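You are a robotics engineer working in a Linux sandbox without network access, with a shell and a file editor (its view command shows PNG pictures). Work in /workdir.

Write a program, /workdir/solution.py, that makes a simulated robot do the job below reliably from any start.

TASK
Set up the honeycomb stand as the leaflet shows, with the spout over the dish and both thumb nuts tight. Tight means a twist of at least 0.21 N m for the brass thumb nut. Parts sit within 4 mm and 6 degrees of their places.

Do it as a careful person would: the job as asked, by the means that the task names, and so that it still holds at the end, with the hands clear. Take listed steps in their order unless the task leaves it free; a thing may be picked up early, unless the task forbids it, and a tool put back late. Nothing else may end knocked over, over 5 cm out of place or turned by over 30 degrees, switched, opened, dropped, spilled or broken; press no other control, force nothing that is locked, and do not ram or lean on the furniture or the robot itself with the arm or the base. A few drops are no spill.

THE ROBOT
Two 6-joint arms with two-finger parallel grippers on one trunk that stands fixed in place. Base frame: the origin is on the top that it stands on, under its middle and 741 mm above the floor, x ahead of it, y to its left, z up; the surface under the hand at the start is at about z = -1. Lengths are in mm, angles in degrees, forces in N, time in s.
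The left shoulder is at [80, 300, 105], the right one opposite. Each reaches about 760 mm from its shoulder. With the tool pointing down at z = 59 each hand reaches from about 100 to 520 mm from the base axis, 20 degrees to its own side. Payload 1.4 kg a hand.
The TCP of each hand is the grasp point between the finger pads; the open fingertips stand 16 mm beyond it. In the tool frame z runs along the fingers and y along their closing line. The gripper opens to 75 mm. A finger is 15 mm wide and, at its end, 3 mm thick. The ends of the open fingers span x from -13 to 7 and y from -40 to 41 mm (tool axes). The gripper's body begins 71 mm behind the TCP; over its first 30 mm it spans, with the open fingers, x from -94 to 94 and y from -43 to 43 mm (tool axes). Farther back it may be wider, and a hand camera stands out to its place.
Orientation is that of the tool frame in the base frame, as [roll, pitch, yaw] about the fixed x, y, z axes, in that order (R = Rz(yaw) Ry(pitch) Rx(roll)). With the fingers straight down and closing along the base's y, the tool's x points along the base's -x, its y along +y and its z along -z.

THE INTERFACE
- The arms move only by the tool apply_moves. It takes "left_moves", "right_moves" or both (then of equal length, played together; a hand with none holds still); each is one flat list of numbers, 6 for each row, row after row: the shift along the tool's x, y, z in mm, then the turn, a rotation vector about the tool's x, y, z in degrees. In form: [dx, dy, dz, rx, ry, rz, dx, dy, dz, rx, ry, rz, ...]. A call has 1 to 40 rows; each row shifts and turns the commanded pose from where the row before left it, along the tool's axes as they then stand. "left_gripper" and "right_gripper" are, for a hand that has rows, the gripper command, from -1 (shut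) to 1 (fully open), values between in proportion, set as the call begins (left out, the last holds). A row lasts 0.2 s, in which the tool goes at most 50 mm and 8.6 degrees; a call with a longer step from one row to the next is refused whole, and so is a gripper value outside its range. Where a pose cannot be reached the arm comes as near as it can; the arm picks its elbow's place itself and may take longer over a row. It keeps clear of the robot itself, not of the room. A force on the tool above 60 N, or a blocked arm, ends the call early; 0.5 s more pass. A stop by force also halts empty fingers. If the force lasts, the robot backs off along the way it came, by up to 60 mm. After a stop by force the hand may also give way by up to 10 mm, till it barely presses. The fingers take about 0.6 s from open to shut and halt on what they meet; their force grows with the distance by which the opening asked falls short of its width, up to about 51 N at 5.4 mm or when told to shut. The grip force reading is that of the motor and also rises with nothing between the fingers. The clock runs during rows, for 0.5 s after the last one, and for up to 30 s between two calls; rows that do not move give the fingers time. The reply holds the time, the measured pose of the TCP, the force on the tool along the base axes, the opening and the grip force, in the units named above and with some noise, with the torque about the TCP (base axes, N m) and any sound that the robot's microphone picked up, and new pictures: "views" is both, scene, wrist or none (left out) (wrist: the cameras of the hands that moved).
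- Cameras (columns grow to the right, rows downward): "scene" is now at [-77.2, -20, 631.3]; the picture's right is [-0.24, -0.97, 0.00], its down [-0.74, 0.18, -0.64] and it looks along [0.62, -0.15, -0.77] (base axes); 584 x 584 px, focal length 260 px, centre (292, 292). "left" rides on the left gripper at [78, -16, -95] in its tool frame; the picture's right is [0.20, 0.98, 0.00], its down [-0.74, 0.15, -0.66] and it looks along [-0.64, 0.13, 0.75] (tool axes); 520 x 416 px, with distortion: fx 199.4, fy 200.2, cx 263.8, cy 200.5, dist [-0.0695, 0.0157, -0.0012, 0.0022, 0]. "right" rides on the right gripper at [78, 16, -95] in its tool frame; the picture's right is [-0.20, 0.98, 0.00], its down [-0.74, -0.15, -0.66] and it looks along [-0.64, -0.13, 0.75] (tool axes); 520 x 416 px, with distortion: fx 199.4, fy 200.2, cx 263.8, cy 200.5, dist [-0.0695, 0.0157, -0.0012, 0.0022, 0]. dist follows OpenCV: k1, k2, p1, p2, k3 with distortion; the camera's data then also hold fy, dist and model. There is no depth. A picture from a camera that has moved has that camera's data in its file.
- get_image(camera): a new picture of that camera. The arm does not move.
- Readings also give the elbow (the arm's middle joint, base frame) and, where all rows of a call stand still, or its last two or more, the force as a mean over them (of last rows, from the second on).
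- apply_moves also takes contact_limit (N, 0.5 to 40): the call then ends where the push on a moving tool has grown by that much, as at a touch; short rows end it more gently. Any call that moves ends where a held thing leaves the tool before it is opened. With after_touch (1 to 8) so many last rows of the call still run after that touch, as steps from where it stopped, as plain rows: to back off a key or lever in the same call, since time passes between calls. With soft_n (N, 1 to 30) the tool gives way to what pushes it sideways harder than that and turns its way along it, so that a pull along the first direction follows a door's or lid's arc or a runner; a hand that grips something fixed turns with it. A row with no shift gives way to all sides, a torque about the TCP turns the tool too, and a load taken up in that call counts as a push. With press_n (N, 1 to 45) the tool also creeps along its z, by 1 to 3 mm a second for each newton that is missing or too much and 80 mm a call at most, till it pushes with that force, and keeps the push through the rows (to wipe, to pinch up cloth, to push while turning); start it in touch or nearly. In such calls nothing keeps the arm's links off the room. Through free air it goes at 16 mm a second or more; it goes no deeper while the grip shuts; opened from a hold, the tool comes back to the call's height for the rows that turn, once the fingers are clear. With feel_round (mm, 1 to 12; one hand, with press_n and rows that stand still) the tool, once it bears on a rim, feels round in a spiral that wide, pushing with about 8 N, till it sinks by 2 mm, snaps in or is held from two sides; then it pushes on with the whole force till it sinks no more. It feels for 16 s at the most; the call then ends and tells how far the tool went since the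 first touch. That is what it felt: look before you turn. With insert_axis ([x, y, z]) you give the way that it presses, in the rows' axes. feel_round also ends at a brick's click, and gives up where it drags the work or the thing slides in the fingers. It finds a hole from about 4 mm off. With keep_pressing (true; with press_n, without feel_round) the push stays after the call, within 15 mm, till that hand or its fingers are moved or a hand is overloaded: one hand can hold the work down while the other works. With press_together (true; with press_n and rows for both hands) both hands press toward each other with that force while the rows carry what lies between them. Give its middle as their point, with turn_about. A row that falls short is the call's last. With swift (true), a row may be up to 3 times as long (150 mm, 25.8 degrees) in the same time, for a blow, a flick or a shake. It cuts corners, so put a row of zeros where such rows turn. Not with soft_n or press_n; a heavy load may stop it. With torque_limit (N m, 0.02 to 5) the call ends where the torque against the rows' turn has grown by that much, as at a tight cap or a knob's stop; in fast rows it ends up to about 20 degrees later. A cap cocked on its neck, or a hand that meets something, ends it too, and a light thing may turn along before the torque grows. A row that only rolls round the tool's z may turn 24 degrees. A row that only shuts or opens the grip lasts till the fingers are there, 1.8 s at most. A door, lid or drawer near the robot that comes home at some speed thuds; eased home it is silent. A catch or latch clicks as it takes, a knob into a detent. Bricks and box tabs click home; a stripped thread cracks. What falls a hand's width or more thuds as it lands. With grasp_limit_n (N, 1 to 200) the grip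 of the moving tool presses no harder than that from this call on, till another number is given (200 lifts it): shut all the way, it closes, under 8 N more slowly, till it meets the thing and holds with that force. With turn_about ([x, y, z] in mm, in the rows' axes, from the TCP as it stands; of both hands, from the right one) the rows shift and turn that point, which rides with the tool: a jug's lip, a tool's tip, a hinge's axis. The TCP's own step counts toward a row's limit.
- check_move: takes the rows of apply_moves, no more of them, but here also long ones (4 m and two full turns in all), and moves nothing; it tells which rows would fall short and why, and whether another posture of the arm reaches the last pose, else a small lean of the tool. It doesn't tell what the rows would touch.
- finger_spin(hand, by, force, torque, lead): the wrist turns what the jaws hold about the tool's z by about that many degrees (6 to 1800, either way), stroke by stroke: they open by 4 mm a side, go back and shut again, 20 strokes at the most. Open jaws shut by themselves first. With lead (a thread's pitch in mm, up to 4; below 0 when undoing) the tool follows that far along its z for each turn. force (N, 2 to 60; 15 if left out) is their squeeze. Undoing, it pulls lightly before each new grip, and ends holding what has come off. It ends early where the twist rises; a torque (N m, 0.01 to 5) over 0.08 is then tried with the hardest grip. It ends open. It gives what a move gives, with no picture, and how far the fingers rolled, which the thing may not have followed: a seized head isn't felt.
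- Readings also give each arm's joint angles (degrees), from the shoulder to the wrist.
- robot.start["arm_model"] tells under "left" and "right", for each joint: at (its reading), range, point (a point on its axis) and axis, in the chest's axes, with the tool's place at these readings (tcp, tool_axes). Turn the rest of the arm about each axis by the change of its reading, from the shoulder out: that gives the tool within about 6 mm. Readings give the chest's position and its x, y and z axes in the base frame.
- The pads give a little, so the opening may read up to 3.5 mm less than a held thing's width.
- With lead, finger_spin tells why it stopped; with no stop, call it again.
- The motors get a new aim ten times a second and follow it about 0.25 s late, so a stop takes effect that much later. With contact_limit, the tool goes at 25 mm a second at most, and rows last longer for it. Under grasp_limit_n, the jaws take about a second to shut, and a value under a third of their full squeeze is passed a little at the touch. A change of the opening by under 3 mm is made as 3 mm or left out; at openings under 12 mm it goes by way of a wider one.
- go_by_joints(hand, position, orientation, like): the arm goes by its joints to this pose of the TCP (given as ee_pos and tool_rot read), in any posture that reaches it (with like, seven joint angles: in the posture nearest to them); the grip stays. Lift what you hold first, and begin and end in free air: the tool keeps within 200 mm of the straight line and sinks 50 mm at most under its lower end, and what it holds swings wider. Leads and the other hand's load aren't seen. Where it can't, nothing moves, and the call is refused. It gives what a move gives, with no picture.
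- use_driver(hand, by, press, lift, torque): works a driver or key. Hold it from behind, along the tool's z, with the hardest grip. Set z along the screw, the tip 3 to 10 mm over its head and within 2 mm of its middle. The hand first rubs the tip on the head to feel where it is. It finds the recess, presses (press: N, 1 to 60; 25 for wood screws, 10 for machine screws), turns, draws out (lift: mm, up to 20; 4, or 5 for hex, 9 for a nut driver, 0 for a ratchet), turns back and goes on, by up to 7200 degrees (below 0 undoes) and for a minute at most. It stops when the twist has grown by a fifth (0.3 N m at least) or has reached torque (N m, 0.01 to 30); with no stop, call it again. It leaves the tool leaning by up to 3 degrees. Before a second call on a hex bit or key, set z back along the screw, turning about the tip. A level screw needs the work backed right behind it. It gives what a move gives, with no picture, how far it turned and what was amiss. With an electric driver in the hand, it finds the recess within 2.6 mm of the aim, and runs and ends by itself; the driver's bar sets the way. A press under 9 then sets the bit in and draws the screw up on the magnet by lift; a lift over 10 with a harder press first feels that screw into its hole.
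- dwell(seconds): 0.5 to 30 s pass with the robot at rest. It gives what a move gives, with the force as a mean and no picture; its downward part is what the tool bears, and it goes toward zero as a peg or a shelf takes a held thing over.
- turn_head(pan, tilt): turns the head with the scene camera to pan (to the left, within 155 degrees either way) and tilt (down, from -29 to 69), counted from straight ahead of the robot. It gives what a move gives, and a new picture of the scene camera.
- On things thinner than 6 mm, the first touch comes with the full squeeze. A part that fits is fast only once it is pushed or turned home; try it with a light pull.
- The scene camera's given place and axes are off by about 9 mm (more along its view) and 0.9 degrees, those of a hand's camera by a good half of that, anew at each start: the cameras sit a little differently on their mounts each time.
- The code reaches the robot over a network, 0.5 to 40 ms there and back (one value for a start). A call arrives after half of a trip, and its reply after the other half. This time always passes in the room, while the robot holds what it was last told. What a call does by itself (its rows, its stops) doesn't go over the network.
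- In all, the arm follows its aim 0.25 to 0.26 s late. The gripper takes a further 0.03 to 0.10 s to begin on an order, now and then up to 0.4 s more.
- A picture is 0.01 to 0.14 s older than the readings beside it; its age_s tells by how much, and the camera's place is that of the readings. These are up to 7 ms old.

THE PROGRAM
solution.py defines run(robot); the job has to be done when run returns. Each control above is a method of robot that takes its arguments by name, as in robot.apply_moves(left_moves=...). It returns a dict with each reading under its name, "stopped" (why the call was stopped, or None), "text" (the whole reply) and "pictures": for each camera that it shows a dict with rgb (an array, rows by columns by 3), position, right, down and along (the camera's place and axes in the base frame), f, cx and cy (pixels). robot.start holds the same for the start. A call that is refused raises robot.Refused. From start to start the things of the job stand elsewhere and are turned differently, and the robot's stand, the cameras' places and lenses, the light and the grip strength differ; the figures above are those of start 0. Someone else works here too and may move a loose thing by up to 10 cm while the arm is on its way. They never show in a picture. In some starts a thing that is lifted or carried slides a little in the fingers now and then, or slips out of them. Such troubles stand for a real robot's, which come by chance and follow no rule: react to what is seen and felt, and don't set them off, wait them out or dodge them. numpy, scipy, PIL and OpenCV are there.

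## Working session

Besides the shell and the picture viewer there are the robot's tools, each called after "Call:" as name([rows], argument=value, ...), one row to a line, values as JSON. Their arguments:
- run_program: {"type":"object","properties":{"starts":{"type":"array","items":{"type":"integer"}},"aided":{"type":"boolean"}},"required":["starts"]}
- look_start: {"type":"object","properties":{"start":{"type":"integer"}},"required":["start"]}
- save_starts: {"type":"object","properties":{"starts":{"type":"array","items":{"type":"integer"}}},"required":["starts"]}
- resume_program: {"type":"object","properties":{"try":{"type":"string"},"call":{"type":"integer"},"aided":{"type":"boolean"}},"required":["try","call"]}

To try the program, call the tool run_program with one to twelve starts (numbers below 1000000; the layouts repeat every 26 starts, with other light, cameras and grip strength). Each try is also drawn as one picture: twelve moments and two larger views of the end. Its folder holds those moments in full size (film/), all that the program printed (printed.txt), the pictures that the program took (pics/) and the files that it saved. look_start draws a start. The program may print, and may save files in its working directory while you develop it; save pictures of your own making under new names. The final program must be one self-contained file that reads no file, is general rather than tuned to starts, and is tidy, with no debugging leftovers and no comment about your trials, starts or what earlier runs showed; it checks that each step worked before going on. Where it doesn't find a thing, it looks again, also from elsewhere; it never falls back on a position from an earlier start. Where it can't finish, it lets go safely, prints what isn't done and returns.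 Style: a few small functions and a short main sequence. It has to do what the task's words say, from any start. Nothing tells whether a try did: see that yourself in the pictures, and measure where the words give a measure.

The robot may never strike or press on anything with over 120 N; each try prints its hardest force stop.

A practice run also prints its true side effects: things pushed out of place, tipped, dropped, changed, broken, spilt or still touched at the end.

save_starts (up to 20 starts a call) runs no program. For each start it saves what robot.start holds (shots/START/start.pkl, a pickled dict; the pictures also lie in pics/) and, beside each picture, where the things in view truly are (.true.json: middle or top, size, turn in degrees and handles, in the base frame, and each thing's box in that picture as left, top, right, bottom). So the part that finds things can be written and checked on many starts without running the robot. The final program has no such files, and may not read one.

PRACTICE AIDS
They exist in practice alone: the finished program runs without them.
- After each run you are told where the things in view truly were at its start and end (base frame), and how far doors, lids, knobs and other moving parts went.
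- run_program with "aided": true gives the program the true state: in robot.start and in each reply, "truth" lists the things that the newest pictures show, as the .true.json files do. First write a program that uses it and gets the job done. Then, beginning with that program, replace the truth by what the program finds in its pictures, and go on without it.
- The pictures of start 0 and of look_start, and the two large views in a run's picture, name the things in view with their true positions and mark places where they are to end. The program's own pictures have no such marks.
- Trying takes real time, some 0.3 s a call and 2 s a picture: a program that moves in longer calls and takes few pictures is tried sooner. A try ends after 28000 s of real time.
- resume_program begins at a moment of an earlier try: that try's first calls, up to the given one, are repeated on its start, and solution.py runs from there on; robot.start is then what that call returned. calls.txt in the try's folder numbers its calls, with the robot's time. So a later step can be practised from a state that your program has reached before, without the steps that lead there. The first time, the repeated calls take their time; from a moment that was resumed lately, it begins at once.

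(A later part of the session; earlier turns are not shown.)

```bash
cd /workdir && cat src/10_*.py src/20_*.py
```

```text
"""Sets up the honeycomb stand: dish, posts, gutter, comb frame, top bar and thumb nuts.

The robot calibrates its arms and cameras on what it sees, finds the parts by their edges, plans
grasps and paths on box models, and steers each part home with both hand cameras.
Lengths are in mm, angles in degrees. Poses are 4 x 4 matrices in a frame with the table at z = 0.
"""
import contextlib
import copy
import functools
import itertools

import cv2
import numpy as np
from scipy import fft
from scipy.ndimage import gaussian_filter
from scipy.spatial.distance import cdist
from scipy.spatial.transform import Rotation

cv2.setNumThreads(1)
RNG = np.random.default_rng(0)
X, Y, Z = np.eye(3)


class Trouble(Exception):
    """A step did not work."""


class NoWay(Trouble):
    """No move was found, and none was made."""


def best_of(rated):
    """Of tuples that begin with a score, the rest of the one with the highest."""
    return max(rated, key=lambda entry: entry[0])[1:]


# ---------------------------------------------------------------- poses

def pose(shift=(0, 0, 0), turn=(0, 0, 0)):
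    """Poses from shifts and rotation vectors; both may be stacked."""
    shift, turn = np.broadcast_arrays(np.asarray(shift, float), np.radians(turn))
    T = np.zeros(shift.shape[:-1] + (4, 4))
    T[..., :3, :3] = Rotation.from_rotvec(turn.reshape(-1, 3).copy()).as_matrix().reshape(T.shape[:-2] + (3, 3))
    T[..., :3, 3], T[..., 3, 3] = shift, 1
    return T


def euler(shift, roll_pitch_yaw):
    return pose(shift, Rotation.from_euler("xyz", roll_pitch_yaw, True).as_rotvec(degrees=True))


def shifted(axis, by):
    return pose(np.multiply.outer(by, axis))


def turned(axis, by):
    return pose(turn=np.multiply.outer(by, axis))


def inv(T):
    out = np.zeros_like(T)
    out[..., :3, :3] = np.swapaxes(T[..., :3, :3], -1, -2)
    out[..., :3, 3:], out[..., 3, 3] = -out[..., :3, :3] @ T[..., :3, 3:], 1
    return out


def apply(T, points):
    return np.asarray(points) @ np.swapaxes(T[..., :3, :3], -1, -2) + (T[..., None, :3, 3] if T.ndim > 2 else T[:3, 3])


def twist(T):
    """Shift and rotation vector of one pose."""
    return np.r_[T[:3, 3], Rotation.from_matrix(T[:3, :3]).as_rotvec(degrees=True)]


def screws(T):
    """Columns: how the room's origin moves and turns (radians) per mm and per degree along the axes of T."""
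    spin = np.radians(T[:3, :3])
    return np.block([[T[:3, :3], np.cross(T[:3, 3], spin.T).T], [0 * spin, spin]])


def norm(v):
    return np.sqrt(np.einsum("...i,...i", v, v))


def unit(v):
    return v / (norm(v)[..., None] + 1e-12)


def line(A, B, mm, degrees=4):
    """Poses from just after A to B in even steps."""
    d = twist(inv(A) @ B)
    n = int(max(norm(d[:3]) / mm, norm(d[3:]) / degrees)) + 1
    share = np.arange(1, n + 1)[:, None] / n
    return A @ pose(share * d[:3], share * d[3:])


# ---------------------------------------------------------------- kinematics

SIDE = {"left": 1, "right": -1}
LINKS = np.array([(60, 0, 64), (20, 0, 41), (0, 0, 264), (245, 0, 60), (74, 0, 0), (0, 0, 0)], float)
AXES = [2, 1, 1, 1, 2, 0]
RANGE = np.array([(-145, 145), (-70, 115), (-70, 85), (-88, 88), (-80, 80), (-118, 118)], float)
FLANGE = pose((166.25, 0, -44), (0, 90, 0))
MASSES = np.array([0.1, 1.24, 0.85, 0.46, 0.35, 0.5])
MASS_CENTRES = np.array([(0, 0, 20), (0, 0, 132), (120, 0, 55), (50, 0, 20), (30, 0, 0), (85, 0, -10)], float)
GIVE = np.array([0, 0.06, 0.07, 0.25, 0.9, 0.8])  # degrees per N m that the motors don't see


def frames(hand, q):
    """Frames of the six links and the tool for (stacked) joint angles."""
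    q = np.radians(q)
    T, out = shifted(Y, 300 * SIDE[hand]), []
    for k, (link, axis) in enumerate(zip(LINKS, AXES)):
        S = np.tile(np.eye(4), q.shape[:-1] + (1, 1))
        a, b = (axis + 1) % 3, (axis + 2) % 3
        S[..., a, a] = S[..., b, b] = np.cos(q[..., k])
        S[..., b, a], S[..., a, b], S[..., :3, 3] = np.sin(q[..., k]), -np.sin(q[..., k]), link
        T = T @ S
        out.append(T)
    return np.stack(out + [T @ FLANGE], -3)


def angles(hand, T):
    """Joint angles for (stacked) tool poses; out of reach, the elbow leaves its range."""
    W = T @ inv(FLANGE)
    x, y, z = np.moveaxis(W[..., :3, 3] - (60, 300 * SIDE[hand], 105), -1, 0)
    swing = np.arctan2(y, x)
    c, s = np.cos(swing)[..., None], np.sin(swing)[..., None]
    ahead, across = c * W[..., 0, :3] + s * W[..., 1, :3], c * W[..., 1, :3] - s * W[..., 0, :3]
    pitch = np.arctan2(-W[..., 2, 0], ahead[..., 0])
    r, z = np.hypot(x, y) - 20 - 74 * np.cos(pitch), z + 74 * np.sin(pitch)
    upper, fore, far = 264, np.hypot(245, 60), np.hypot(r, z)
    shoulder = np.arctan2(r, z) - np.arccos(np.clip((upper ** 2 + far ** 2 - fore ** 2) / (2 * upper * far), -1, 1))
    slope = np.arctan2(upper * np.cos(shoulder) - z, r - upper * np.sin(shoulder)) + np.arctan2(60, 245)
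    return np.degrees(np.stack([swing, shoulder, slope - shoulder, pitch - slope,
                                np.arcsin(np.clip(across[..., 0], -1, 1)),
                                np.arctan2(-across[..., 2], across[..., 1])], -1))


def joint_screws(F):
    return np.transpose([screws(F[k])[:, 3 + axis] for k, axis in enumerate(AXES)])


def leeway(q):
    """Degrees to the nearest joint limit, or to where the wrist gets too near the first joint's axis."""
    upper, fore, hand = np.moveaxis(np.radians(np.cumsum(q[..., 1:4], -1)), -1, 0)
    out = 20 + 264 * np.sin(upper) + 245 * np.cos(fore) + 60 * np.sin(fore) + 74 * np.cos(hand)
    return np.minimum(np.minimum(q - RANGE[:, 0], RANGE[:, 1] - q).min(-1), (out - 60) / 6)


def sag(q):
    """How far each joint gives under the arm's weight."""
    F = frames("left", q)[..., :6, :3, :]
    centres = np.einsum("...kij,kj->...ki", F[..., :3], MASS_CENTRES) + F[..., 3]
    beyond = np.triu(np.ones((6, 6))) * MASSES
    lever = beyond @ centres - beyond.sum(1)[:, None] * F[..., 3]
    axes = np.einsum("...kij,kj->...ki", F[..., :3], np.eye(3)[AXES])
    return GIVE * 9.81e-3 * (lever[..., 0] * axes[..., 1] - lever[..., 1] * axes[..., 0])


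def beads(*chains):
    """Overlapping spheres (x, y, z, radius) along chains of such spheres."""
    out = []
    for chain in chains:
        chain = np.array(chain, float)
        out.append(chain[:1])
        for a, b in zip(chain, chain[1:]):
            out.append(np.linspace(a, b, int(norm((b - a)[:3]) / max(0.65 * (a[3] + b[3]), 10)) + 2)[1:])
    return np.vstack(out)


FINGER = beads([(4, 2, 13, 3), (-5, 12, -57, 13), (-82, 13, -59, 13), (-38, 9, -32, 9), (-1, 2, 11, 3)],
               [(-18, 9, -28, 9)])
PALM = beads(*[[(-1, y, -75, 12), (-83, y, -75, 12)] for y in (-28, 0, 28)],
             [(-44, 0, -105, 31), (-44, 0, -185, 34)], [(-82, 0, -97, 14)])
CAMERA = beads([(-8, -5, -122, 7), (66, -15, -114, 7)], [(89, -18, -109, 19)])
LIMBS = {0: beads([(15, 0, 41, 50)]), 1: beads([(0, 0, 60, 38), (0, 0, 264, 40)]),
         2: beads([(245, 0, 60, 36), (25, 0, 55, 40)]), 3: beads([(40, 0, 40, 30), (74, 0, 65, 38)])}


def hand_spheres(hand, opening):
    """Centres and radii of the hand in its tool frame, for (stacked) openings."""
    spheres = np.vstack([FINGER, FINGER * (1, -1, 1, 1), PALM, CAMERA * (1, SIDE[hand], 1, 1)])
    share = np.repeat((0.5, -0.5, 0), (len(FINGER), len(FINGER), len(PALM) + len(CAMERA)))
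    return spheres[:, :3] + np.multiply.outer(opening, np.outer(share, Y)), spheres[:, 3]
# ---------------------------------------------------------------- the parts

def box(x0, x1, y0, y1, z0, z1, T=np.eye(4)):
    """A solid as its pose and its half sizes."""
    return T @ pose(((x0 + x1) / 2, (y0 + y1) / 2, (z0 + z1) / 2)), np.abs([x1 - x0, y1 - y0, z1 - z0]) / 2


def drum(r, z0, z1, y=0):
    return [box(-0.92 * r, 0.92 * r, -0.38 * r, 0.38 * r, z0, z1, pose(y * Y, a * Z)) for a in (0, 45, 90, 135)]


def edges(*corners, bulge=(0, 0)):
    """Samples (point, step, bulge) along a polyline. A bulge makes it the outline of a round body."""
    out = []
    for a, b in zip(np.array(corners, float), np.array(corners[1:], float)):
        n = int(norm(b - a) / 2.5) + 1
        share = (np.arange(n)[:, None] + 0.5) / n
        out.append(np.c_[a + share * (b - a), np.tile((b - a) / n, (n, 1)), np.interp(share, (0, 1), bulge)])
    return out


def loop(outline, z):
    return edges(*[(x, y, z) for x, y in outline + outline[:1]])


def prism(outline, z0, z1):
    return loop(outline, z0) + loop(outline, z1) + [edges((x, y, z0), (x, y, z1))[0] for x, y in outline]


def rectangle(a, b, x=0, y=0):
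    return [(x - a, y - b), (x + a, y - b), (x + a, y + b), (x - a, y + b)]


def circle(r, x=0, y=0):
    return [(x + r * np.cos(a), y + r * np.sin(a)) for a in np.linspace(0, 2 * np.pi, int(r) + 9)[1:]]


def flanks(x, z0, z1, r0, r1):
    return edges((x, 0, z0), (x, 0, z1), bulge=(r0, r1)) + edges((x, 0, z1), (x, 0, z0), bulge=(r1, r0))


class Shape:
    """Solids, visible edges, tint (warm, light, dark), the turn about z that leaves it the same,
    its other resting turns, where it can be pinched (centre, closing line, width), and its weight."""

    def __init__(self, name, solids, lines, tint, period=360, tumbles=(), pinches=(), weight=0):
        self.name, self.tint, self.period, self.pinches, self.weight = name, np.float32(tint), period, pinches, weight
        self.solids, self.halves = map(np.array, zip(*solids))
        self.edges = np.vstack(lines)
        self.corners = apply(self.solids, self.halves[:, None] * list(itertools.product((-1, 1), repeat=3)))
        self.centre = (self.corners.min((0, 1)) + self.corners.max((0, 1))) / 2
        self.radius = norm(self.corners - self.centre).max()
        points = np.vstack([apply(T, list(itertools.product(*[np.linspace(-h, h, int(h / 11) + 2) for h in half])))
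                            for T, half in solids])
        self.points = points[np.unique(points // 12, axis=0, return_index=True)[1]]
        turns = pose(turn=[(0, 0, 0), *tumbles]) @ pose(-self.centre)
        self.rests = [shifted(Z, -apply(T, self.corners)[..., 2].min()) @ T for T in turns]


BOTH, NOWHERE = (1, -1), shifted(Z, -1000)
WARM, LIGHT, DARK = np.eye(3)
BASE = Shape("base", [box(-150, 150, -79, 79, 0, 28)] + drum(31, 28, 34, -42),
             prism(rectangle(150, 79), 0, 28) + loop(circle(31, y=-42), 34) + loop(circle(27, y=-42), 34)
             + loop(rectangle(11.4, 23.4, 110, 29), 28) + loop(rectangle(11.4, 23.4, -110, 29), 28), WARM)
DISH = Shape("dish", drum(29, 24, 34) + drum(26, 0, 24),
             loop(circle(30), 34) + loop(circle(27), 34) + loop(circle(26), 0) + flanks(0, 0, 34, 26, 30),
             LIGHT - WARM, 0, [180 * X],
             [((28 * x, 28 * y, 28), (x, y, 0), 3) for x, y in circle(1)] + [((0, 0, 28), (x, y, 0), 59) for x, y in circle(1)], 0.6)
POST = Shape("post", [box(-11, 3, -23, 23, 0, 190), box(-11, 11, -23, 23, 0, 66), box(-6.1, -1.9, -2.1, 2.1, 190, 209)]
             + [box(-11, 11, 13 * s, 23 * s, 0, 190) for s in BOTH],
             [edges((x, y, 2), (x, y, 190))[0] for x, y in rectangle(11, 23)] + loop(rectangle(11, 23), 2)
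             + loop([(11, 15), (11, 23), (-11, 23), (-11, -23), (11, -23), (11, -15), (3, -15), (3, 15)], 190)
             + edges((11, 13, 186), (11, 13, 66), (11, -13, 66), (11, -13, 186)) + flanks(-4, 191, 209, 3, 3),
             WARM, 360, [90 * Y, -90 * Y, 90 * X, -90 * X],
             [((0, 0, z), Y, 46) for z in (60, 90, 120, 150, 178)] + [((0, 0, 52), X, 22)]
             + [((0, 13 * s, z), X, 22) for z in (90, 130, 175) for s in BOTH], 1.3)
POST_TOP = copy.copy(POST)
POST_TOP.edges = POST.edges[(POST.edges[:, 2] > 189) & (np.abs(POST.edges[:, 1]) < 16)]
TRAY = [(10, -43), (94, 0), (94, 43), (-94, 43), (-94, 0), (-10, -43)]
GUTTER = Shape("gutter", [box(-94, 94, 41, 43, 0, 22), box(-94, 94, 0, 43, 0, 2)]
               + [solid for s in BOTH for solid in (
                   box(92 * s, 94 * s, 0, 43, 0, 22), box(92 * s, 106 * s, 9, 33, 0, 22),
                   box(-47, 47, 0, 2, 0, 22, pose((52 * s, -21.5, 0), 27.1 * s * Z)),
                   box(-47, 47, 0, 40, 0, 2, pose((52 * s, -21.5, 0), 27.1 * s * Z)))],
               edges(*[(x, y, 22) for x, y in TRAY]) + loop(TRAY, 2) + [edges((x, y, 2), (x, y, 22))[0] for x, y in TRAY]
               + edges(*[(x, y, 22) for x, y in ((9, -41.2), (92, 1.2), (92, 41), (-92, 41), (-92, 1.2), (-9, -41.2))])
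               + prism(rectangle(6, 12, 100, 21), 0, 22) + prism(rectangle(6, 12, -100, 21), 0, 22),
               0.3 * LIGHT - WARM, 360, [180 * X, -90 * X],
               [((x, 42, 13), Y, 2) for x in (-70, -35, 0, 35, 70)]
               + [((x * s, 0.512 * x - 47, 13), (43 * s, -84, 0), 2) for x in (22, 45, 68) for s in BOTH], 1.8)
FRAME = Shape("comb frame", [box(-106, 106, -12, 12, 0, 100)],
              prism(rectangle(106, 12), 0, 100) + edges((-98, 12, 10), (-98, 12, 90), (98, 12, 90), (98, 12, 10))
              + edges((-98, -12, 10), (-98, -12, 90), (98, -12, 90), (98, -12, 10)), WARM, 180, [0 * X, 90 * X],
              [((x, 0, 94), Y, 24) for x in range(-80, 81, 20)], 4.7)
BAR = Shape("top bar", [box(-127, 127, -18, 18, 0, 12)],
            prism(rectangle(127, 18), 0, 12) + [e for s in BOTH for z in (0, 12) for e in loop(circle(3.8, 114 * s), z)],
            WARM, 180, [90 * X],
            [((x, 0, 8), Y, 36) for x in range(-90, 91, 30)] + [((x, 6 * s, 6), Z, 12) for x in (-60, 0, 60) for s in BOTH], 0.7)
NUT = Shape("thumb nut", drum(14, 5, 16) + drum(8, 0, 5),
            [e for r, z in ((14, 16), (2.6, 16), (14, 5), (8, 0), (2.6, 0)) for e in loop(circle(r), z)]
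            + flanks(0, 5, 16, 14, 14) + flanks(0, 0, 5, 8, 8),
            WARM, 0, [90 * X, 180 * X], [((0, 0, 10.5), (x, y, 0), 28) for x, y in circle(9)[:9]], 0.6)
CRADLE = Shape("comb holder", [box(-115, 115, -40, 40, 0, 22)], prism(rectangle(115, 40), 0, 22), DARK, 180)
BLOCK = Shape("post holder", [box(-75, 75, -40, 40, 0, 28)], prism(rectangle(75, 40), 0, 28), DARK, 180, [90 * X, 90 * Y])
LEAFLET = Shape("leaflet", [box(-210, 210, -4, 0, 0, 303, pose((0, y, 1), lean * X)) for y, lean in ((127, 29.2), (-169, -29.2))],
                edges((-211, 127, 1), (211, 127, 1), (211, -21, 266), (-211, -21, 266), (-211, 127, 1)), LIGHT, 180)
PLATE = Shape("arm plate", [box(-40, 40, -104, 104, 0, 12)], prism(rectangle(40, 104), 0, 12), DARK)
CLARITY = {POST: 0.48, FRAME: 0.48, BAR: 0.46, GUTTER: 0.36, BASE: 0.33, DISH: 0.32, NUT: 0.3}  # the share of its edges that shows


class Unknown:
    """Six numbers that pictures can correct, and how far off they may be."""

    def __init__(self, *spread):
        self.value, self.mean, self.spread = np.zeros(6), 0, np.repeat(spread, 6 // len(spread)).astype(float)

    def pose(self):
        return pose(self.value[:3], self.value[3:])


class Thing:
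    """A part that lies in the room, or rides on an arm's tool or on another part."""

    def __init__(self, shape, T=NOWHERE):
        self.shape, self.weight, self.missing = shape, shape.weight, False
        self.put(T)

    def put(self, T, on=None, spread=(1, 1)):
        self.on, self.error = on, Unknown(*spread)
        self.pivot = pose(0 * Z if isinstance(on, Arm) else T[:3, 3] if on else apply(T, self.shape.centre))
        self.offset = inv(self.pivot) @ T

    def doubt(self, *spread):
        self.put(self.local(), self.on, spread)
        return self

    def local(self):
        return self.pivot @ self.error.pose() @ self.offset

    def pose(self):
        return self.on.pose() @ self.local() if self.on else self.local()

    def middle(self):
        return apply(self.pose(), self.shape.centre)

    def chain(self, view):
        """Its pose when the view was taken, and how each unknown moves it."""
        under, moves = self.on.chain(view) if self.on else (np.eye(4), {})
        return under @ self.local(), {**moves, self.error: screws(under @ self.pivot @ self.error.pose())}
```

```bash
cd /workdir && cat src/30_*.py
```

```text
# ---------------------------------------------------------------- the arms

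MOUNT = {"left": euler((76.7, -15.6, -95), (-41.05, 0, 78.3)), "right": euler((76.7, 15.6, -95), (-41.05, 0, 101.7))}
MIRROR = {"left": 1, "right": np.array([-1, 1, 1, 1, -1, -1])}
PARKED, FAR_BACK = np.array([(65, 12, -42, 80, 0, 0), (130, 45, -64, 60, 0, 0)], float)
LEVERS = np.array([8, 8, 7, 4.5, 3.5, 2.5])  # about how many mm the hand moves per degree of each joint
STIFFNESS = np.radians([80, 80, 80, 10, 10, 10]) * 1000  # N mm per degree
GRAIN = np.repeat((0.1, 0.01), 3)  # the robot rounds its rows to this
EMPTY = 0.8  # a narrower grip holds nothing
PLAY, SLACK = np.array([0.11, 0, 0, 0, 0, 0]), np.array([0.1, 0.06, 0.06, 0.1, 0.12, 0.15])


class Stance:
    """An arm's readings while it rests, and how far off they are in postures like this one."""

    def __init__(self, arm, q):
        self.arm, self.q, self.slack = arm, q, arm.slack

    def joints(self):
        q = self.q + self.arm.offsets.value + self.slack.value
        return q + sag(q)


class Arm:
    """One arm with its calibration. Joint angles are true ones, unless they are called read or aimed."""

    def __init__(self, room, hand):
        self.room, self.hand, self.seat = room, hand, pose((60, 300 * SIDE[hand], 0))
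        self.foot, self.offsets = Unknown(10, 1.2), Unknown(0.1, 0.7, 0.7, 2.5, 2.5, 2.5)
        self.mount, self.slack = Unknown(3, 3, 5, 0.4, 0.4, 0.4), Unknown(*SLACK)
        self.aim = self.goal = self.reading(room.robot.start)
        self.command = frames(hand, self.aim)[6]
        self.stance, self.trim, self.mishaps = Stance(self, self.aim), np.zeros(6), []
        self.note(room.robot.start)

    @property
    def other(self):
        return next(arm for arm in self.room.arms if arm is not self)

    @property
    def berth(self):
        return self.room.parking * MIRROR[self.hand]

    @property
    def load(self):
        return next((thing for thing in self.room.things if thing.on is self), None)

    def reading(self, reply):
        return angles(self.hand, euler(reply[self.hand + "_ee_pos"], reply[self.hand + "_tool_rot"]))

    def note(self, reply):
        self.read, self.opening = self.reading(reply), reply[self.hand + "_gripper_width"]
        self.stance = Stance(self, np.clip(self.stance.q, self.read - PLAY, self.read + PLAY))

    def stand(self):
        return self.seat @ self.foot.pose() @ inv(self.seat)

    def frames(self, q):
        return self.stand() @ frames(self.hand, q)

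    def solve(self, T):
        return angles(self.hand, inv(self.stand()) @ T)

    def leeway(self, q):
        """Postures in which something went wrong count as close to a limit."""
        return np.min([leeway(q - self.offsets.value)] + [1.2 + norm((q - bad) * LEVERS) / 25 for bad in self.mishaps], 0)

    def pose(self):
        return self.frames(self.stance.joints())[6]

    def chain(self, view):
        """The tool's pose when the view was taken, and how each unknown moves it."""
        stance = view.stances[self]
        F = self.frames(stance.joints())
        moves = joint_screws(F)
        return F[6], {self.foot: screws(self.seat @ self.foot.pose()), self.offsets: moves, stance.slack: moves}

    def spheres(self, q, opening, load=None):
        """Centres and radii: the load, the hand, then the links from the wrist back to the shoulder."""
        F = self.frames(q)
        bodies = [(6, apply(load.local(), load.shape.points), np.full(len(load.shape.points), 2))] if load else []
        bodies += [(6, *hand_spheres(self.hand, opening))] + [(k, LIMBS[k][:, :3], LIMBS[k][:, 3]) for k in (3, 2, 1, 0)]
        return (np.concatenate([apply(F[..., k, :, :], centres) for k, centres, _ in bodies], -2),
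                np.concatenate([radii for _, _, radii in bodies]))

    def body(self, q=None, opening=None, load=None):
        """The spheres that the other arm must keep out of, with a wide berth round the links."""
        centres, radii = self.spheres(self.stance.joints() if q is None else q, opening or self.opening, load)
        return np.c_[centres, radii + 8 + 14 * (radii > 35)]

    def strain(self, q):
        """How far the springy joints must be aimed beyond q for each newton that the load weighs."""
        F, load = self.frames(q), self.load
        return np.degrees(np.r_[Z, np.cross(apply(F[6] @ load.local(), load.shape.centre), Z)] @ joint_screws(F)) / STIFFNESS

    def weigh(self):
        """Judges the load's weight from how far the joints give."""
        usual, strain = self.load.shape.weight, self.strain(self.goal)
        extra = strain @ (self.aim - self.read - usual * strain) / (strain @ strain + 3 / usual ** 2)
        self.load.weight = usual + np.clip(extra, -0.4 * usual, 0.4 * usual)

    def send(self, aims, opening=None, **options):
        """Aims at one set of joint angles per row."""
        self.room.busy = self
        if opening is not None:
            options[self.hand + "_gripper"] = float(np.clip(opening / 37.5 - 1, -1, 1))
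        aims = np.vstack([self.aim, np.clip(aims, *(RANGE + (0.7, -0.7)).T)])
        sizes = [norm(step.reshape(2, 3)) / (47, 8.1) for step in steps(self.hand, aims)]
        aims = np.vstack([np.linspace(a, b, int(size.max()) + 2)[1:] for a, b, size in zip(aims, aims[1:], sizes)])
        for part in np.array_split(aims, (len(aims) + 39) // 40):
            rows, command = [], self.command
            for T in frames(self.hand, part)[:, 6]:
                rows += ((twist(inv(command) @ T) / GRAIN).round() * GRAIN).tolist()
                command = command @ pose(rows[-6:-3], rows[-3:])
            reply = self.room.call("apply_moves", **{self.hand + "_moves": rows}, **options)
            self.aim, self.command = part[-1], command
            if reply["stopped"] or "out of reach" in reply["text"]:
                self.halt(reply)
                raise Trouble(reply["stopped"] or "out of reach")

    def halt(self, reply):
        """Aims the arm at where it stands, as its aim is not known after a call that ended early."""
        self.aim, self.command = self.read, frames(self.hand, self.read)[6]
        self.goal, self.trim = self.stance.joints(), np.zeros(6)
        with contextlib.suppress(self.room.robot.Refused):
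            self.room.call("go_by_joints", hand=self.hand, position=reply[self.hand + "_ee_pos"],
                           orientation=reply[self.hand + "_tool_rot"], like=reply[self.hand + "_joint angles"])

    def play(self, path, opening=None, push=0, **options):
        """Moves through joint angles, bearing the load's weight less a push."""
        path, load = np.array(path), self.load
        aims = path - sag(path) - self.offsets.value + self.trim
        if load:
            aims += [(load.weight - push) * self.strain(q) for q in path]
        self.goal = path[-1]
        self.send(aims, opening, **options)
        if load and self.opening < EMPTY:
            raise Trouble("it slipped out of the fingers")

    def anchor(self, share=0.7):
        """From now on, makes up for how far the arm has come to rest from its goal."""
        miss = np.clip(self.trim + share * (self.goal - self.stance.joints()), -2.5, 2.5) - self.trim
        self.trim, self.goal = self.trim + miss, self.goal - miss

    def glide(self, T, mm=8, **options):
        """Moves the tool in a straight line."""
        path = self.solve(line(self.frames(self.goal)[6], T, mm))
        if self.leeway(path).min() < -4:
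            raise Trouble("out of reach")
        self.play(path, **options)


def steps(hand, q):
    """The rows that lead through joint angles."""
    T = frames(hand, q)[:, 6]
    return np.array([twist(step) for step in inv(T[:-1]) @ T[1:]])


def ramp(a, b, mm=40):
    """Joint angles that ease from a to b."""
    size = norm(steps("left", np.linspace(a, b, 9)).reshape(-1, 2, 3)).max(0) / (mm, mm / 5.5)
    return a + np.outer(0.5 - 0.5 * np.cos(np.linspace(0, np.pi, int(12.5 * size.max()) + 3)[1:]), b - a)
```

```bash
cd /workdir && cat src/40_*.py
```

```text
# ---------------------------------------------------------------- seeing

POLE = beads([(-5, 0, 30, 52), (-5, 0, 75, 48)], [(-10, 0, 115, 24), (-140, 0, 480, 24)], [(-110, 0, 590, 95)])
OPPONENT = np.float32([(0.33, 0.34, 0.33), (0.7, 0, -0.7), (0.35, -0.7, 0.35)])


class View:
    """A picture with the arms' stances at that moment."""

    def __init__(self, picture, arms, arm=None, mount=None):
        self.arm, self.mount = arm, arm.mount if arm else mount
        self.stances, self.openings = {a: a.stance for a in arms}, {a: a.opening for a in arms}
        self.rgb = np.ascontiguousarray(picture["rgb"], np.uint8)
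        self.image = cv2.GaussianBlur(np.float32(self.rgb) @ OPPONENT.T, (0, 0), 0.6)
        self.focal = np.array([picture["f"], picture.get("fy", picture["f"])])
        self.centre, self.dist = np.array([picture["cx"], picture["cy"]]) - 0.5, np.array(picture.get("dist", np.zeros(5)))
        self.given, self.slack = pose(picture["position"]), Unknown(0.5, 0.1)
        self.given[:3, :3] = Rotation.from_matrix(np.c_[picture["right"], picture["down"], picture["along"]]).as_matrix()

    def chain(self):
        """The camera's pose, and how each unknown moves it."""
        if self.arm:
            tool, moves = self.arm.chain(self)
            C = tool @ MOUNT[self.arm.hand] @ self.mount.pose()
        else:
            C = self.given @ self.slack.pose() @ self.mount.pose()
            moves = {self.slack: screws(C)}
        return C, {**moves, self.mount: screws(C)}

    def project(self, points):
        """Pixels of points in the camera's frame, and which of them lie in the picture."""
        k1, k2, p1, p2 = map(float, self.dist[:4])
        depth = np.maximum(points[..., 2], 1)
        x, y = points[..., 0] / depth, points[..., 1] / depth
        r2 = np.minimum(x * x + y * y, 9)
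        scale = 1 + r2 * (k1 + k2 * r2) + 2 * (p1 * y + p2 * x)
        u = (x * scale + p2 * r2) * float(self.focal[0]) + float(self.centre[0])
        v = (y * scale + p1 * r2) * float(self.focal[1]) + float(self.centre[1])
        inside = (depth > 20) & (r2 < 3.5) & (u > 3) & (v > 3) & (u < self.rgb.shape[1] - 4) & (v < self.rgb.shape[0] - 4)
        return np.stack([u, v], -1), inside

    def rays(self, pixels):
        flat = cv2.undistortPoints(((pixels - self.centre) / self.focal)[:, None], np.eye(3), self.dist)[:, 0]
        return unit(np.c_[flat, np.ones(len(flat))])

    def blockers(self, things):
        """All that can hide something: solids and spheres."""
        spheres = [np.c_[a.spheres(s.joints(), self.openings[a])] for a, s in self.stances.items()]
        return [(t.chain(self)[0], t.shape) for t in things], np.vstack(spheres + [POLE])


def free_length(eye, rays, placed, spheres):
    """How far each ray from the eye gets."""
    to = spheres[:, :3] - eye
    along = rays @ to.T
    hit = (along ** 2 > norm(to) ** 2 - spheres[:, 3] ** 2) & (along > 30)
    length = np.where(hit, along - spheres[:, 3], 1e4).min(1, initial=1e4)
    for T, shape in placed:
        to = apply(T, shape.centre) - eye
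        near = (rays @ to) ** 2 > to @ to - shape.radius ** 2
        if near.any():
            A = inv(T @ shape.solids)
            way = A[:, :3, :3] @ rays[near].T + 1e-9
            middle, half = -apply(A, eye[None]).transpose(0, 2, 1) / way, np.abs((shape.halves[..., None] - 0.3) / way)
            enter, leave = (middle - half).max(1), (middle + half).min(1)
            length[near] = np.minimum(length[near], np.where((leave > enter) & (enter > 0), enter, 1e4).min(0))
    return length


def outline(view, C, T, shape, blockers):
    """A part's visible edge samples, some pixels apart: points, pixels and the edges' directions in the picture."""
    points, steps = apply(T, shape.edges[:, :3]), shape.edges[:, 3:6] @ T[:3, :3].T
    points += shape.edges[:, 6:] * unit(np.cross(steps, points - C[:3, 3]))
    (pixels, ahead), (inside, _) = view.project(apply(inv(C), np.array([points, points + steps])))
    keep = np.flatnonzero(np.diff(np.cumsum(norm(ahead - pixels) * inside) // 3.5, prepend=0))
    keep = keep[np.unique(pixels[keep] // 2.5 @ (1, 1000), return_index=True)[1]]
    sight = points[keep] - C[:3, 3]
    keep = keep[free_length(C[:3, 3], unit(sight), *blockers) > norm(sight) - 0.5]
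    return points[keep], pixels[keep], unit(ahead - pixels)[keep]


def crossings(view, pixels, along, reach):
    """Offsets and strengths of the six clearest edges that run beside each sample."""
    across = along[:, ::-1] * (1, -1)
    offsets = np.arange(-reach - 2, reach + 2.1, 0.5)
    rows = [cv2.remap(view.image, np.float32((pixels + side * along)[:, None] + across[:, None] * offsets[:, None]),
                      None, cv2.INTER_CUBIC, borderMode=cv2.BORDER_REPLICATE) for side in (-1.5, 0, 1.5)]
    mean = sum(rows) / 3
    slope, skew = norm(mean[:, 2:] - mean[:, :-2]), norm(rows[2] - rows[0])[:, 2:-2] / 3
    a, b, c = slope[:, :-2], slope[:, 1:-1], slope[:, 2:]
    clutter = cv2.blur(slope, (21, 1))[:, 1:-1]
    strength = ((b > a) & (b >= c)) * b ** 2 / (b ** 2 + (1.2 + 0.8 * clutter) ** 2 + (3 * skew) ** 2)
    place = offsets[2:-2] + np.clip(0.25 * (c - a) / np.maximum(2 * b - a - c, 1e-6), -0.5, 0.5)
    best = np.argsort(-strength, 1)[:, :6]
    return np.take_along_axis(place, best, 1), np.take_along_axis(strength, best, 1) ** 2


def columns(free, moves, against):
    """How the free unknowns, in units of their spread, move one body against another."""
    zero = np.zeros((6, 6))
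    return np.hstack([(moves.get(u, zero) - against.get(u, zero)) * u.spread for u in free])


def edge_terms(views, things, scenery, free, loose):
    """For all visible samples: pixels per unknown, the edges found beside them, and whose samples they are."""
    terms = [(np.zeros((0, 6 * len(free))), np.zeros((0, 6)), np.zeros((0, 6)), np.zeros(0, int))]
    for view in views:
        (C, camera_moves), blockers = view.chain(), view.blockers({*scenery, *things})
        for k, thing in enumerate(things):
            T, moves = thing.chain(view)
            points, pixels, along = outline(view, C, T, thing.shape, blockers)
            if len(points):
                nudged = view.project(apply(inv(C), points[:, None] + 0.1 * np.eye(3)))[0]
                push = 10 * np.einsum("nij,nj->ni", nudged - pixels[:, None], along[:, ::-1] * (1, -1))
                J = np.c_[push, np.cross(points, push)] @ columns(free, moves, camera_moves)
                reach = int(np.clip(2 * loose * norm(J).max(), 3, 24))
                terms.append((J, *crossings(view, pixels, along, reach), np.full(len(J), k)))
    return [np.concatenate(t) for t in zip(*terms)]


def align(J, offsets, strengths, H, g, starts):
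    """Draws the samples onto the edges from many starts at once. Gives the best step and how well each sample fits."""
    steps = RNG.normal(size=(starts, len(g))) * np.linspace(0, 1.4, starts)[:, None] ** 0.5
    for blur in (3, 3, 2, 2, 1.4, 1.4, 1, 1, 0.7, 0.6, 0.6)[0 if starts > 1 else 5:]:
        miss = offsets - (steps @ J.T)[..., None]
        pull = strengths * np.exp(-0.5 * (miss / blur) ** 2)
        fit = pull.sum(-1)
        score = np.log(fit + 0.15).sum(1) + steps @ g - 0.5 * (steps @ H * steps).sum(1)
        order = np.argsort(-score)[:1 + len(steps) * (blur > 0.6) * 3 // 4]
        share = 0.6 / (fit[order] + 0.15) / blur ** 2
        ahead = (share * (pull * offsets).sum(-1)[order]) @ J + g
        steps = np.linalg.solve(J.T * (share * fit[order])[:, None] @ J + H, ahead[..., None])[..., 0]
    return steps[0], np.minimum(fit[order[0]], 1)


def advance(free, step):
    for unknown, part in zip(free, step.reshape(-1, 6)):
        unknown.value = unknown.value + part * unknown.spread


def restore(free, values):
    for unknown, value in zip(free, values):
        unknown.value = value


def prior(free):
    return np.eye(6 * len(free)), -np.concatenate([(u.value - u.mean) / u.spread for u in free])


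def slacks(views):
    return list(dict.fromkeys(u for v in views for u in [s.slack for s in v.stances.values()] + [v.slack] * (not v.arm)))


def fit(views, things, scenery, also=(), known=prior, rounds=(1, 0.3, 0)):
    """Corrects the things' poses, and other unknowns too. Gives for each thing its fit (1 is usual) and its sample count."""
    free = [t.error for t in things] + list(also)
    for loose in rounds:
        J, offsets, strengths, owner = edge_terms(views, things, scenery, free, loose)
        step, fits = align(J, offsets, strengths, *known(free), 1 + int(40 * loose ** 2))
        advance(free, step)
    counts = np.bincount(owner, minlength=len(things))
    return np.bincount(owner, fits, len(things)) / (counts + 3) / [CLARITY.get(t.shape, 0.42) for t in things], counts


def grain(image):
    """The directions of a picture's edges, as complex numbers of twice their angle from the vertical."""
    slope = cv2.Sobel(image, -1, 0, 1, scale=1 / 8) + 1j * cv2.Sobel(image, -1, 1, 0, scale=1 / 8)
    doubled = -np.einsum("ijk,ijk->ij", slope, slope)
    return doubled / (np.abs(doubled) + 35)


def agreement(view, thing, scenery, errors):
    """For many errors of a thing's pose, roughly how well its edges run along those of the picture."""
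    C, T = view.chain()[0], thing.chain(view)[0]
    points, _, along = (samples[::2] for samples in outline(view, C, T, thing.shape, view.blockers(scenery)))
    moves = inv(C) @ T @ inv(thing.local()) @ thing.pivot @ pose(errors[:, :3], errors[:, 3:]) @ thing.offset @ inv(T)
    pixels, inside = view.project(apply(np.float32(moves), np.float32(points)))
    u, v = np.int16(pixels * inside[..., None] + 0.5).transpose(2, 0, 1)
    sharp, blurred = (gaussian_filter(grain(view.image), blur) for blur in (2, 6))
    return (((sharp - 0.7 * blurred)[v, u] * inside) @ np.complex64(along @ (-1j, 1)) ** 2).real


def hop(views, thing, scenery):
    """Fits a thing from the likeliest starts farther off too. The fewer edges show, the better a far match must be."""
    error, others, matches, caution = thing.error, slacks(views), [], 0
    errors = error.mean + (error.spread >= 2) * RNG.normal(0, error.spread * RNG.uniform(1, 5, (15000, 6)))
    scores = sum(agreement(view, thing, scenery, errors) for view in views)
    start, before = error.mean, [u.value for u in others]
    for _ in range(16):
        restore([error, *others], [error.mean, *before])
        (quality,), (count,) = fit(views, [thing], scenery, others)
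        caution = caution or 1.6 / np.sqrt(count + 1)
        far = norm((error.value - start) / error.spread)
        matches.append((quality / (1 + far ** 2 / 4) ** caution, error.mean, error.value))
        error.mean = errors[scores.argmax()]
        scores[norm((errors - error.mean) / error.spread) < 1.2] = -np.inf
    error.mean, value = best_of(matches)
    restore([error, *others], [value, *before])


def landmarks(views):
    """Pairs of views with their rays to the same spots in the room."""
    sift, found, pairs = cv2.SIFT_create(900, contrastThreshold=0.02, enable_precise_upscale=True), [], []
    for view in views:
        spots, looks = sift.detectAndCompute(cv2.cvtColor(view.rgb, cv2.COLOR_RGB2GRAY), None)
        if len(spots) > 10:
            rays, C = view.rays(np.array([s.pt for s in spots])), view.chain()[0]
            room = free_length(C[:3, 3], rays @ C[:3, :3].T, [], view.blockers([])[1] + (0, 0, 0, 5)) > 2000
            found.append((view, rays[room], unit(np.sqrt(looks[room]))))
    for (v, a, first), (w, b, second) in itertools.combinations(found, 2):
        if min(len(a), len(b)) > 10:
            apart = 1 - first @ second.T
            mate, two = apart.argmin(1), np.partition(apart, 1, axis=1)
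            good = (two[:, 0] < 0.55 * two[:, 1]) & (apart.argmin(0)[mate] == np.arange(len(a)))
            if good.sum() > 7:
                pairs.append((v, w, a[good], b[mate[good]]))
    return pairs


def landmark_terms(pairs, free, tolerance):
    """Normal equations that make the rays of each landmark meet."""
    H, g = prior(free)
    chains = {view: view.chain() for view in {view for pair in pairs for view in pair[:2]}}
    for v, w, a, b in pairs:
        (A, first), (B, second) = chains[v], chains[w]
        a, b, t = a @ A[:3, :3].T, b @ B[:3, :3].T, (B - A)[:3, 3]
        scale = 200 / (np.hypot(norm(np.cross(t, a)), norm(np.cross(t, b))) + 1)
        normal = np.cross(a, b)
        miss, push = scale * (normal @ t), normal - np.outer(normal @ unit(t), unit(t))
        J = scale[:, None] * np.c_[push, np.cross(B[:3, 3], push) + np.cross(b, np.cross(t, a))]
        weighted, S = 2 * J.T * (tolerance / (tolerance ** 2 + miss ** 2)) ** 2, columns(free, second, first)
        H, g = H + S.T @ (weighted @ J) @ S, g - S.T @ (weighted @ miss)
    return H, g


CELL = 4
GRID = np.stack(np.meshgrid(np.arange(-80, 944, CELL), np.arange(-864, 864, CELL), [0], indexing="ij"), -1)[:, :, 0]


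def overheads(views, scenery):
    """Gives a function: for a height, the tints and edge directions that the views agree on over the table."""
    prepared = []
    for view in views:
        C, (rows, cols) = view.chain()[0], view.rgb.shape[:2]
        rays = view.rays(np.mgrid[0:rows:4, 0:cols:4][::-1].reshape(2, -1).T + 1.5) @ C[:3, :3].T
        length = free_length(C[:3, 3], rays, *view.blockers(scenery))
        ground = C[:3, 3] + rays * C[2, 3] / np.maximum(-rays[:, 2:], 1e-3)
        bare = (length > 2000) & (np.abs(ground[:, 0] - 300) < 260) & (np.abs(ground[:, 1]) < 560)
        if bare.sum() > 50:
            rgb = (view.rgb + 8.0) / (np.median(view.rgb[::4, ::4].reshape(-1, 3)[bare], 0) + 8)
            warm, light = np.clip(2 * np.log(rgb[..., 0] / rgb[..., 2]) - 0.25, 0, 1), np.log(rgb.mean(2))
            tints = np.dstack([warm, np.clip(2.5 * light - 0.3, 0, 1) * (1 - warm), np.clip(-1.6 * light - 0.3, 0, 1) * (1 - warm)])
            depth = cv2.resize(cv2.erode(np.float32(length).reshape(view.rgb[::4, ::4].shape[:2]), None), (cols, rows),
                               interpolation=cv2.INTER_NEAREST)
            prepared.append((view, np.float32(inv(C)), np.float32(np.dstack([tints, depth]))))

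    @functools.cache
    def overhead(z):
        tints, lines, count = 0, 0, 1.0
        for view, A, layers in prepared:
            points = apply(A, np.float32(GRID + z * Z))
            pixels, inside = view.project(points)
            layers, image = (cv2.remap(m, pixels, None, cv2.INTER_LINEAR, borderMode=cv2.BORDER_REPLICATE) for m in (layers, view.image))
            seen = inside & (layers[..., 3] > norm(points))
            tints, lines, count = tints + layers[..., :3] * seen[..., None], lines + seen * grain(image), count + seen
        return tints / count[..., None], lines / count
    return overhead


def candidates(shape, rest, overhead, count):
    """The likeliest poses of a shape that lies on the table in the given way, with their scores."""
    def stamp(points, values, blur):
        template = np.zeros(GRID.shape[:2], np.complex64)
        np.add.at(template, tuple(np.rint(points[:, :2] / CELL).astype(int).T), values)
        return np.conj(fft.fft2(template)) * blur

    blur = np.float32(np.exp(-16 * (fft.fftfreq(len(GRID))[:, None] ** 2 + fft.fftfreq(GRID.shape[1]) ** 2)))
    top = apply(rest, shape.corners[0])[:, 2].max()
    points, steps = apply(rest, shape.edges[:, :3]), unit(shape.edges[:, 3:6]) @ rest[:3, :3].T
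    rim = (np.abs(points[:, 2] - top) < 7) & (np.abs(steps[:, 2]) < 0.5)
    layers = [(fft.fft2(overhead(round(top))[1]), points[rim], (steps[rim, 0] + 1j * steps[rim, 1]) ** 2 / rim.sum(), 2)]
    flat = np.mgrid[-230:231:3, -130:131:3, 0:1].reshape(3, -1).T
    levels = np.arange(top, 10, -55)
    for z in levels:
        gap = box_gaps(flat + (z - 2) * Z, rest @ shape.solids, shape.halves)
        core, halo = gap < 1, (gap > 5) & (gap < 14)
        values = 0.6 * (core / core.sum() - 0.7 * halo / halo.sum()) / len(levels)
        layers.append((fft.fft2(overhead(round(z))[0] @ shape.tint), flat[core | halo], values[core | halo], 0))
    yaws = np.arange(0, max(shape.period, 1) if abs(rest[2, 2]) > 0.9 else 360, min(800 / norm(points[:, :2]).max(), 30))
    scores = np.array([fft.ifft2(sum(spectrum * stamp(apply(turned(Z, yaw), at), values * np.exp(1j * spin * np.radians(yaw)), blur)
                                     for spectrum, at, values, spin in layers)).real for yaw in yaws], np.float32)
    for _ in range(count):
        k, i, j = np.unravel_index(scores.argmax(), scores.shape)
        yield scores[k, i, j], pose(GRID[i, j], yaws[k] * Z) @ rest
        scores[np.cos(np.radians(yaws - yaws[k])) > 0.7, max(i - 6, 0):i + 7, max(j - 6, 0):j + 7] = -1


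def box_gaps(points, solids, halves):
    """Distance from each point to the nearest solid."""
    return norm(np.maximum(np.abs(apply(inv(solids), points)) - halves[:, None], 0)).min(0)


def overlaps(thing, others):
    core = apply(thing.pose(), 0.7 * thing.shape.edges[::5, :3] + 0.3 * thing.shape.centre)
    return any(box_gaps(core, o.pose() @ o.shape.solids, o.shape.halves).min() == 0 for o in others)


def lying(thing, mm, degrees):
    """Lets a fit shift the thing on its support and turn it about the vertical."""
    return thing.doubt(mm, mm, 0.05, 0.02, 0.02, degrees)


def search(thing, views, scenery):
    """Puts a thing where it matches the views best, and gives its fit. A spot where it was missed counts less."""
    shape, overhead, was = thing.shape, overheads(views, scenery), thing.middle()
    usual = shifted(Z, 6 * (shape is FRAME))
    guesses = [(1.15 * (score + 0.5), T) for score, T in candidates(shape, usual, overhead, 16 if shape is POST else 6)]
    guesses += [(score + 0.5, T) for rest in shape.rests[1:] for score, T in candidates(shape, rest, overhead, 4)]
    guesses += [(1.1 * max(odds for odds, _ in guesses), thing.pose())] * int(was[2] > 0)
    matches = []
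    for odds, T in guesses:
        trial = lying(Thing(shape, T), 4, min(900 / norm(np.ptp(apply(T, shape.points), axis=0)[:2]), 20))
        if not overlaps(trial, [other for other in scenery if other is not thing.on and other.shape is not CRADLE]):
            quality, stayed = fit(views, [trial], scenery)[0][0], norm(trial.middle() - was) < 8
            matches.append((quality * odds * (0.75 if thing.missing and stayed else 1), quality, stayed, trial.pose()))
    if not matches:
        raise Trouble(f"the {shape.name} is not to be seen")
    quality, stayed, T = best_of(matches)
    if not (stayed and thing.on):
        thing.put(T)
    thing.missing = False
    return quality
```

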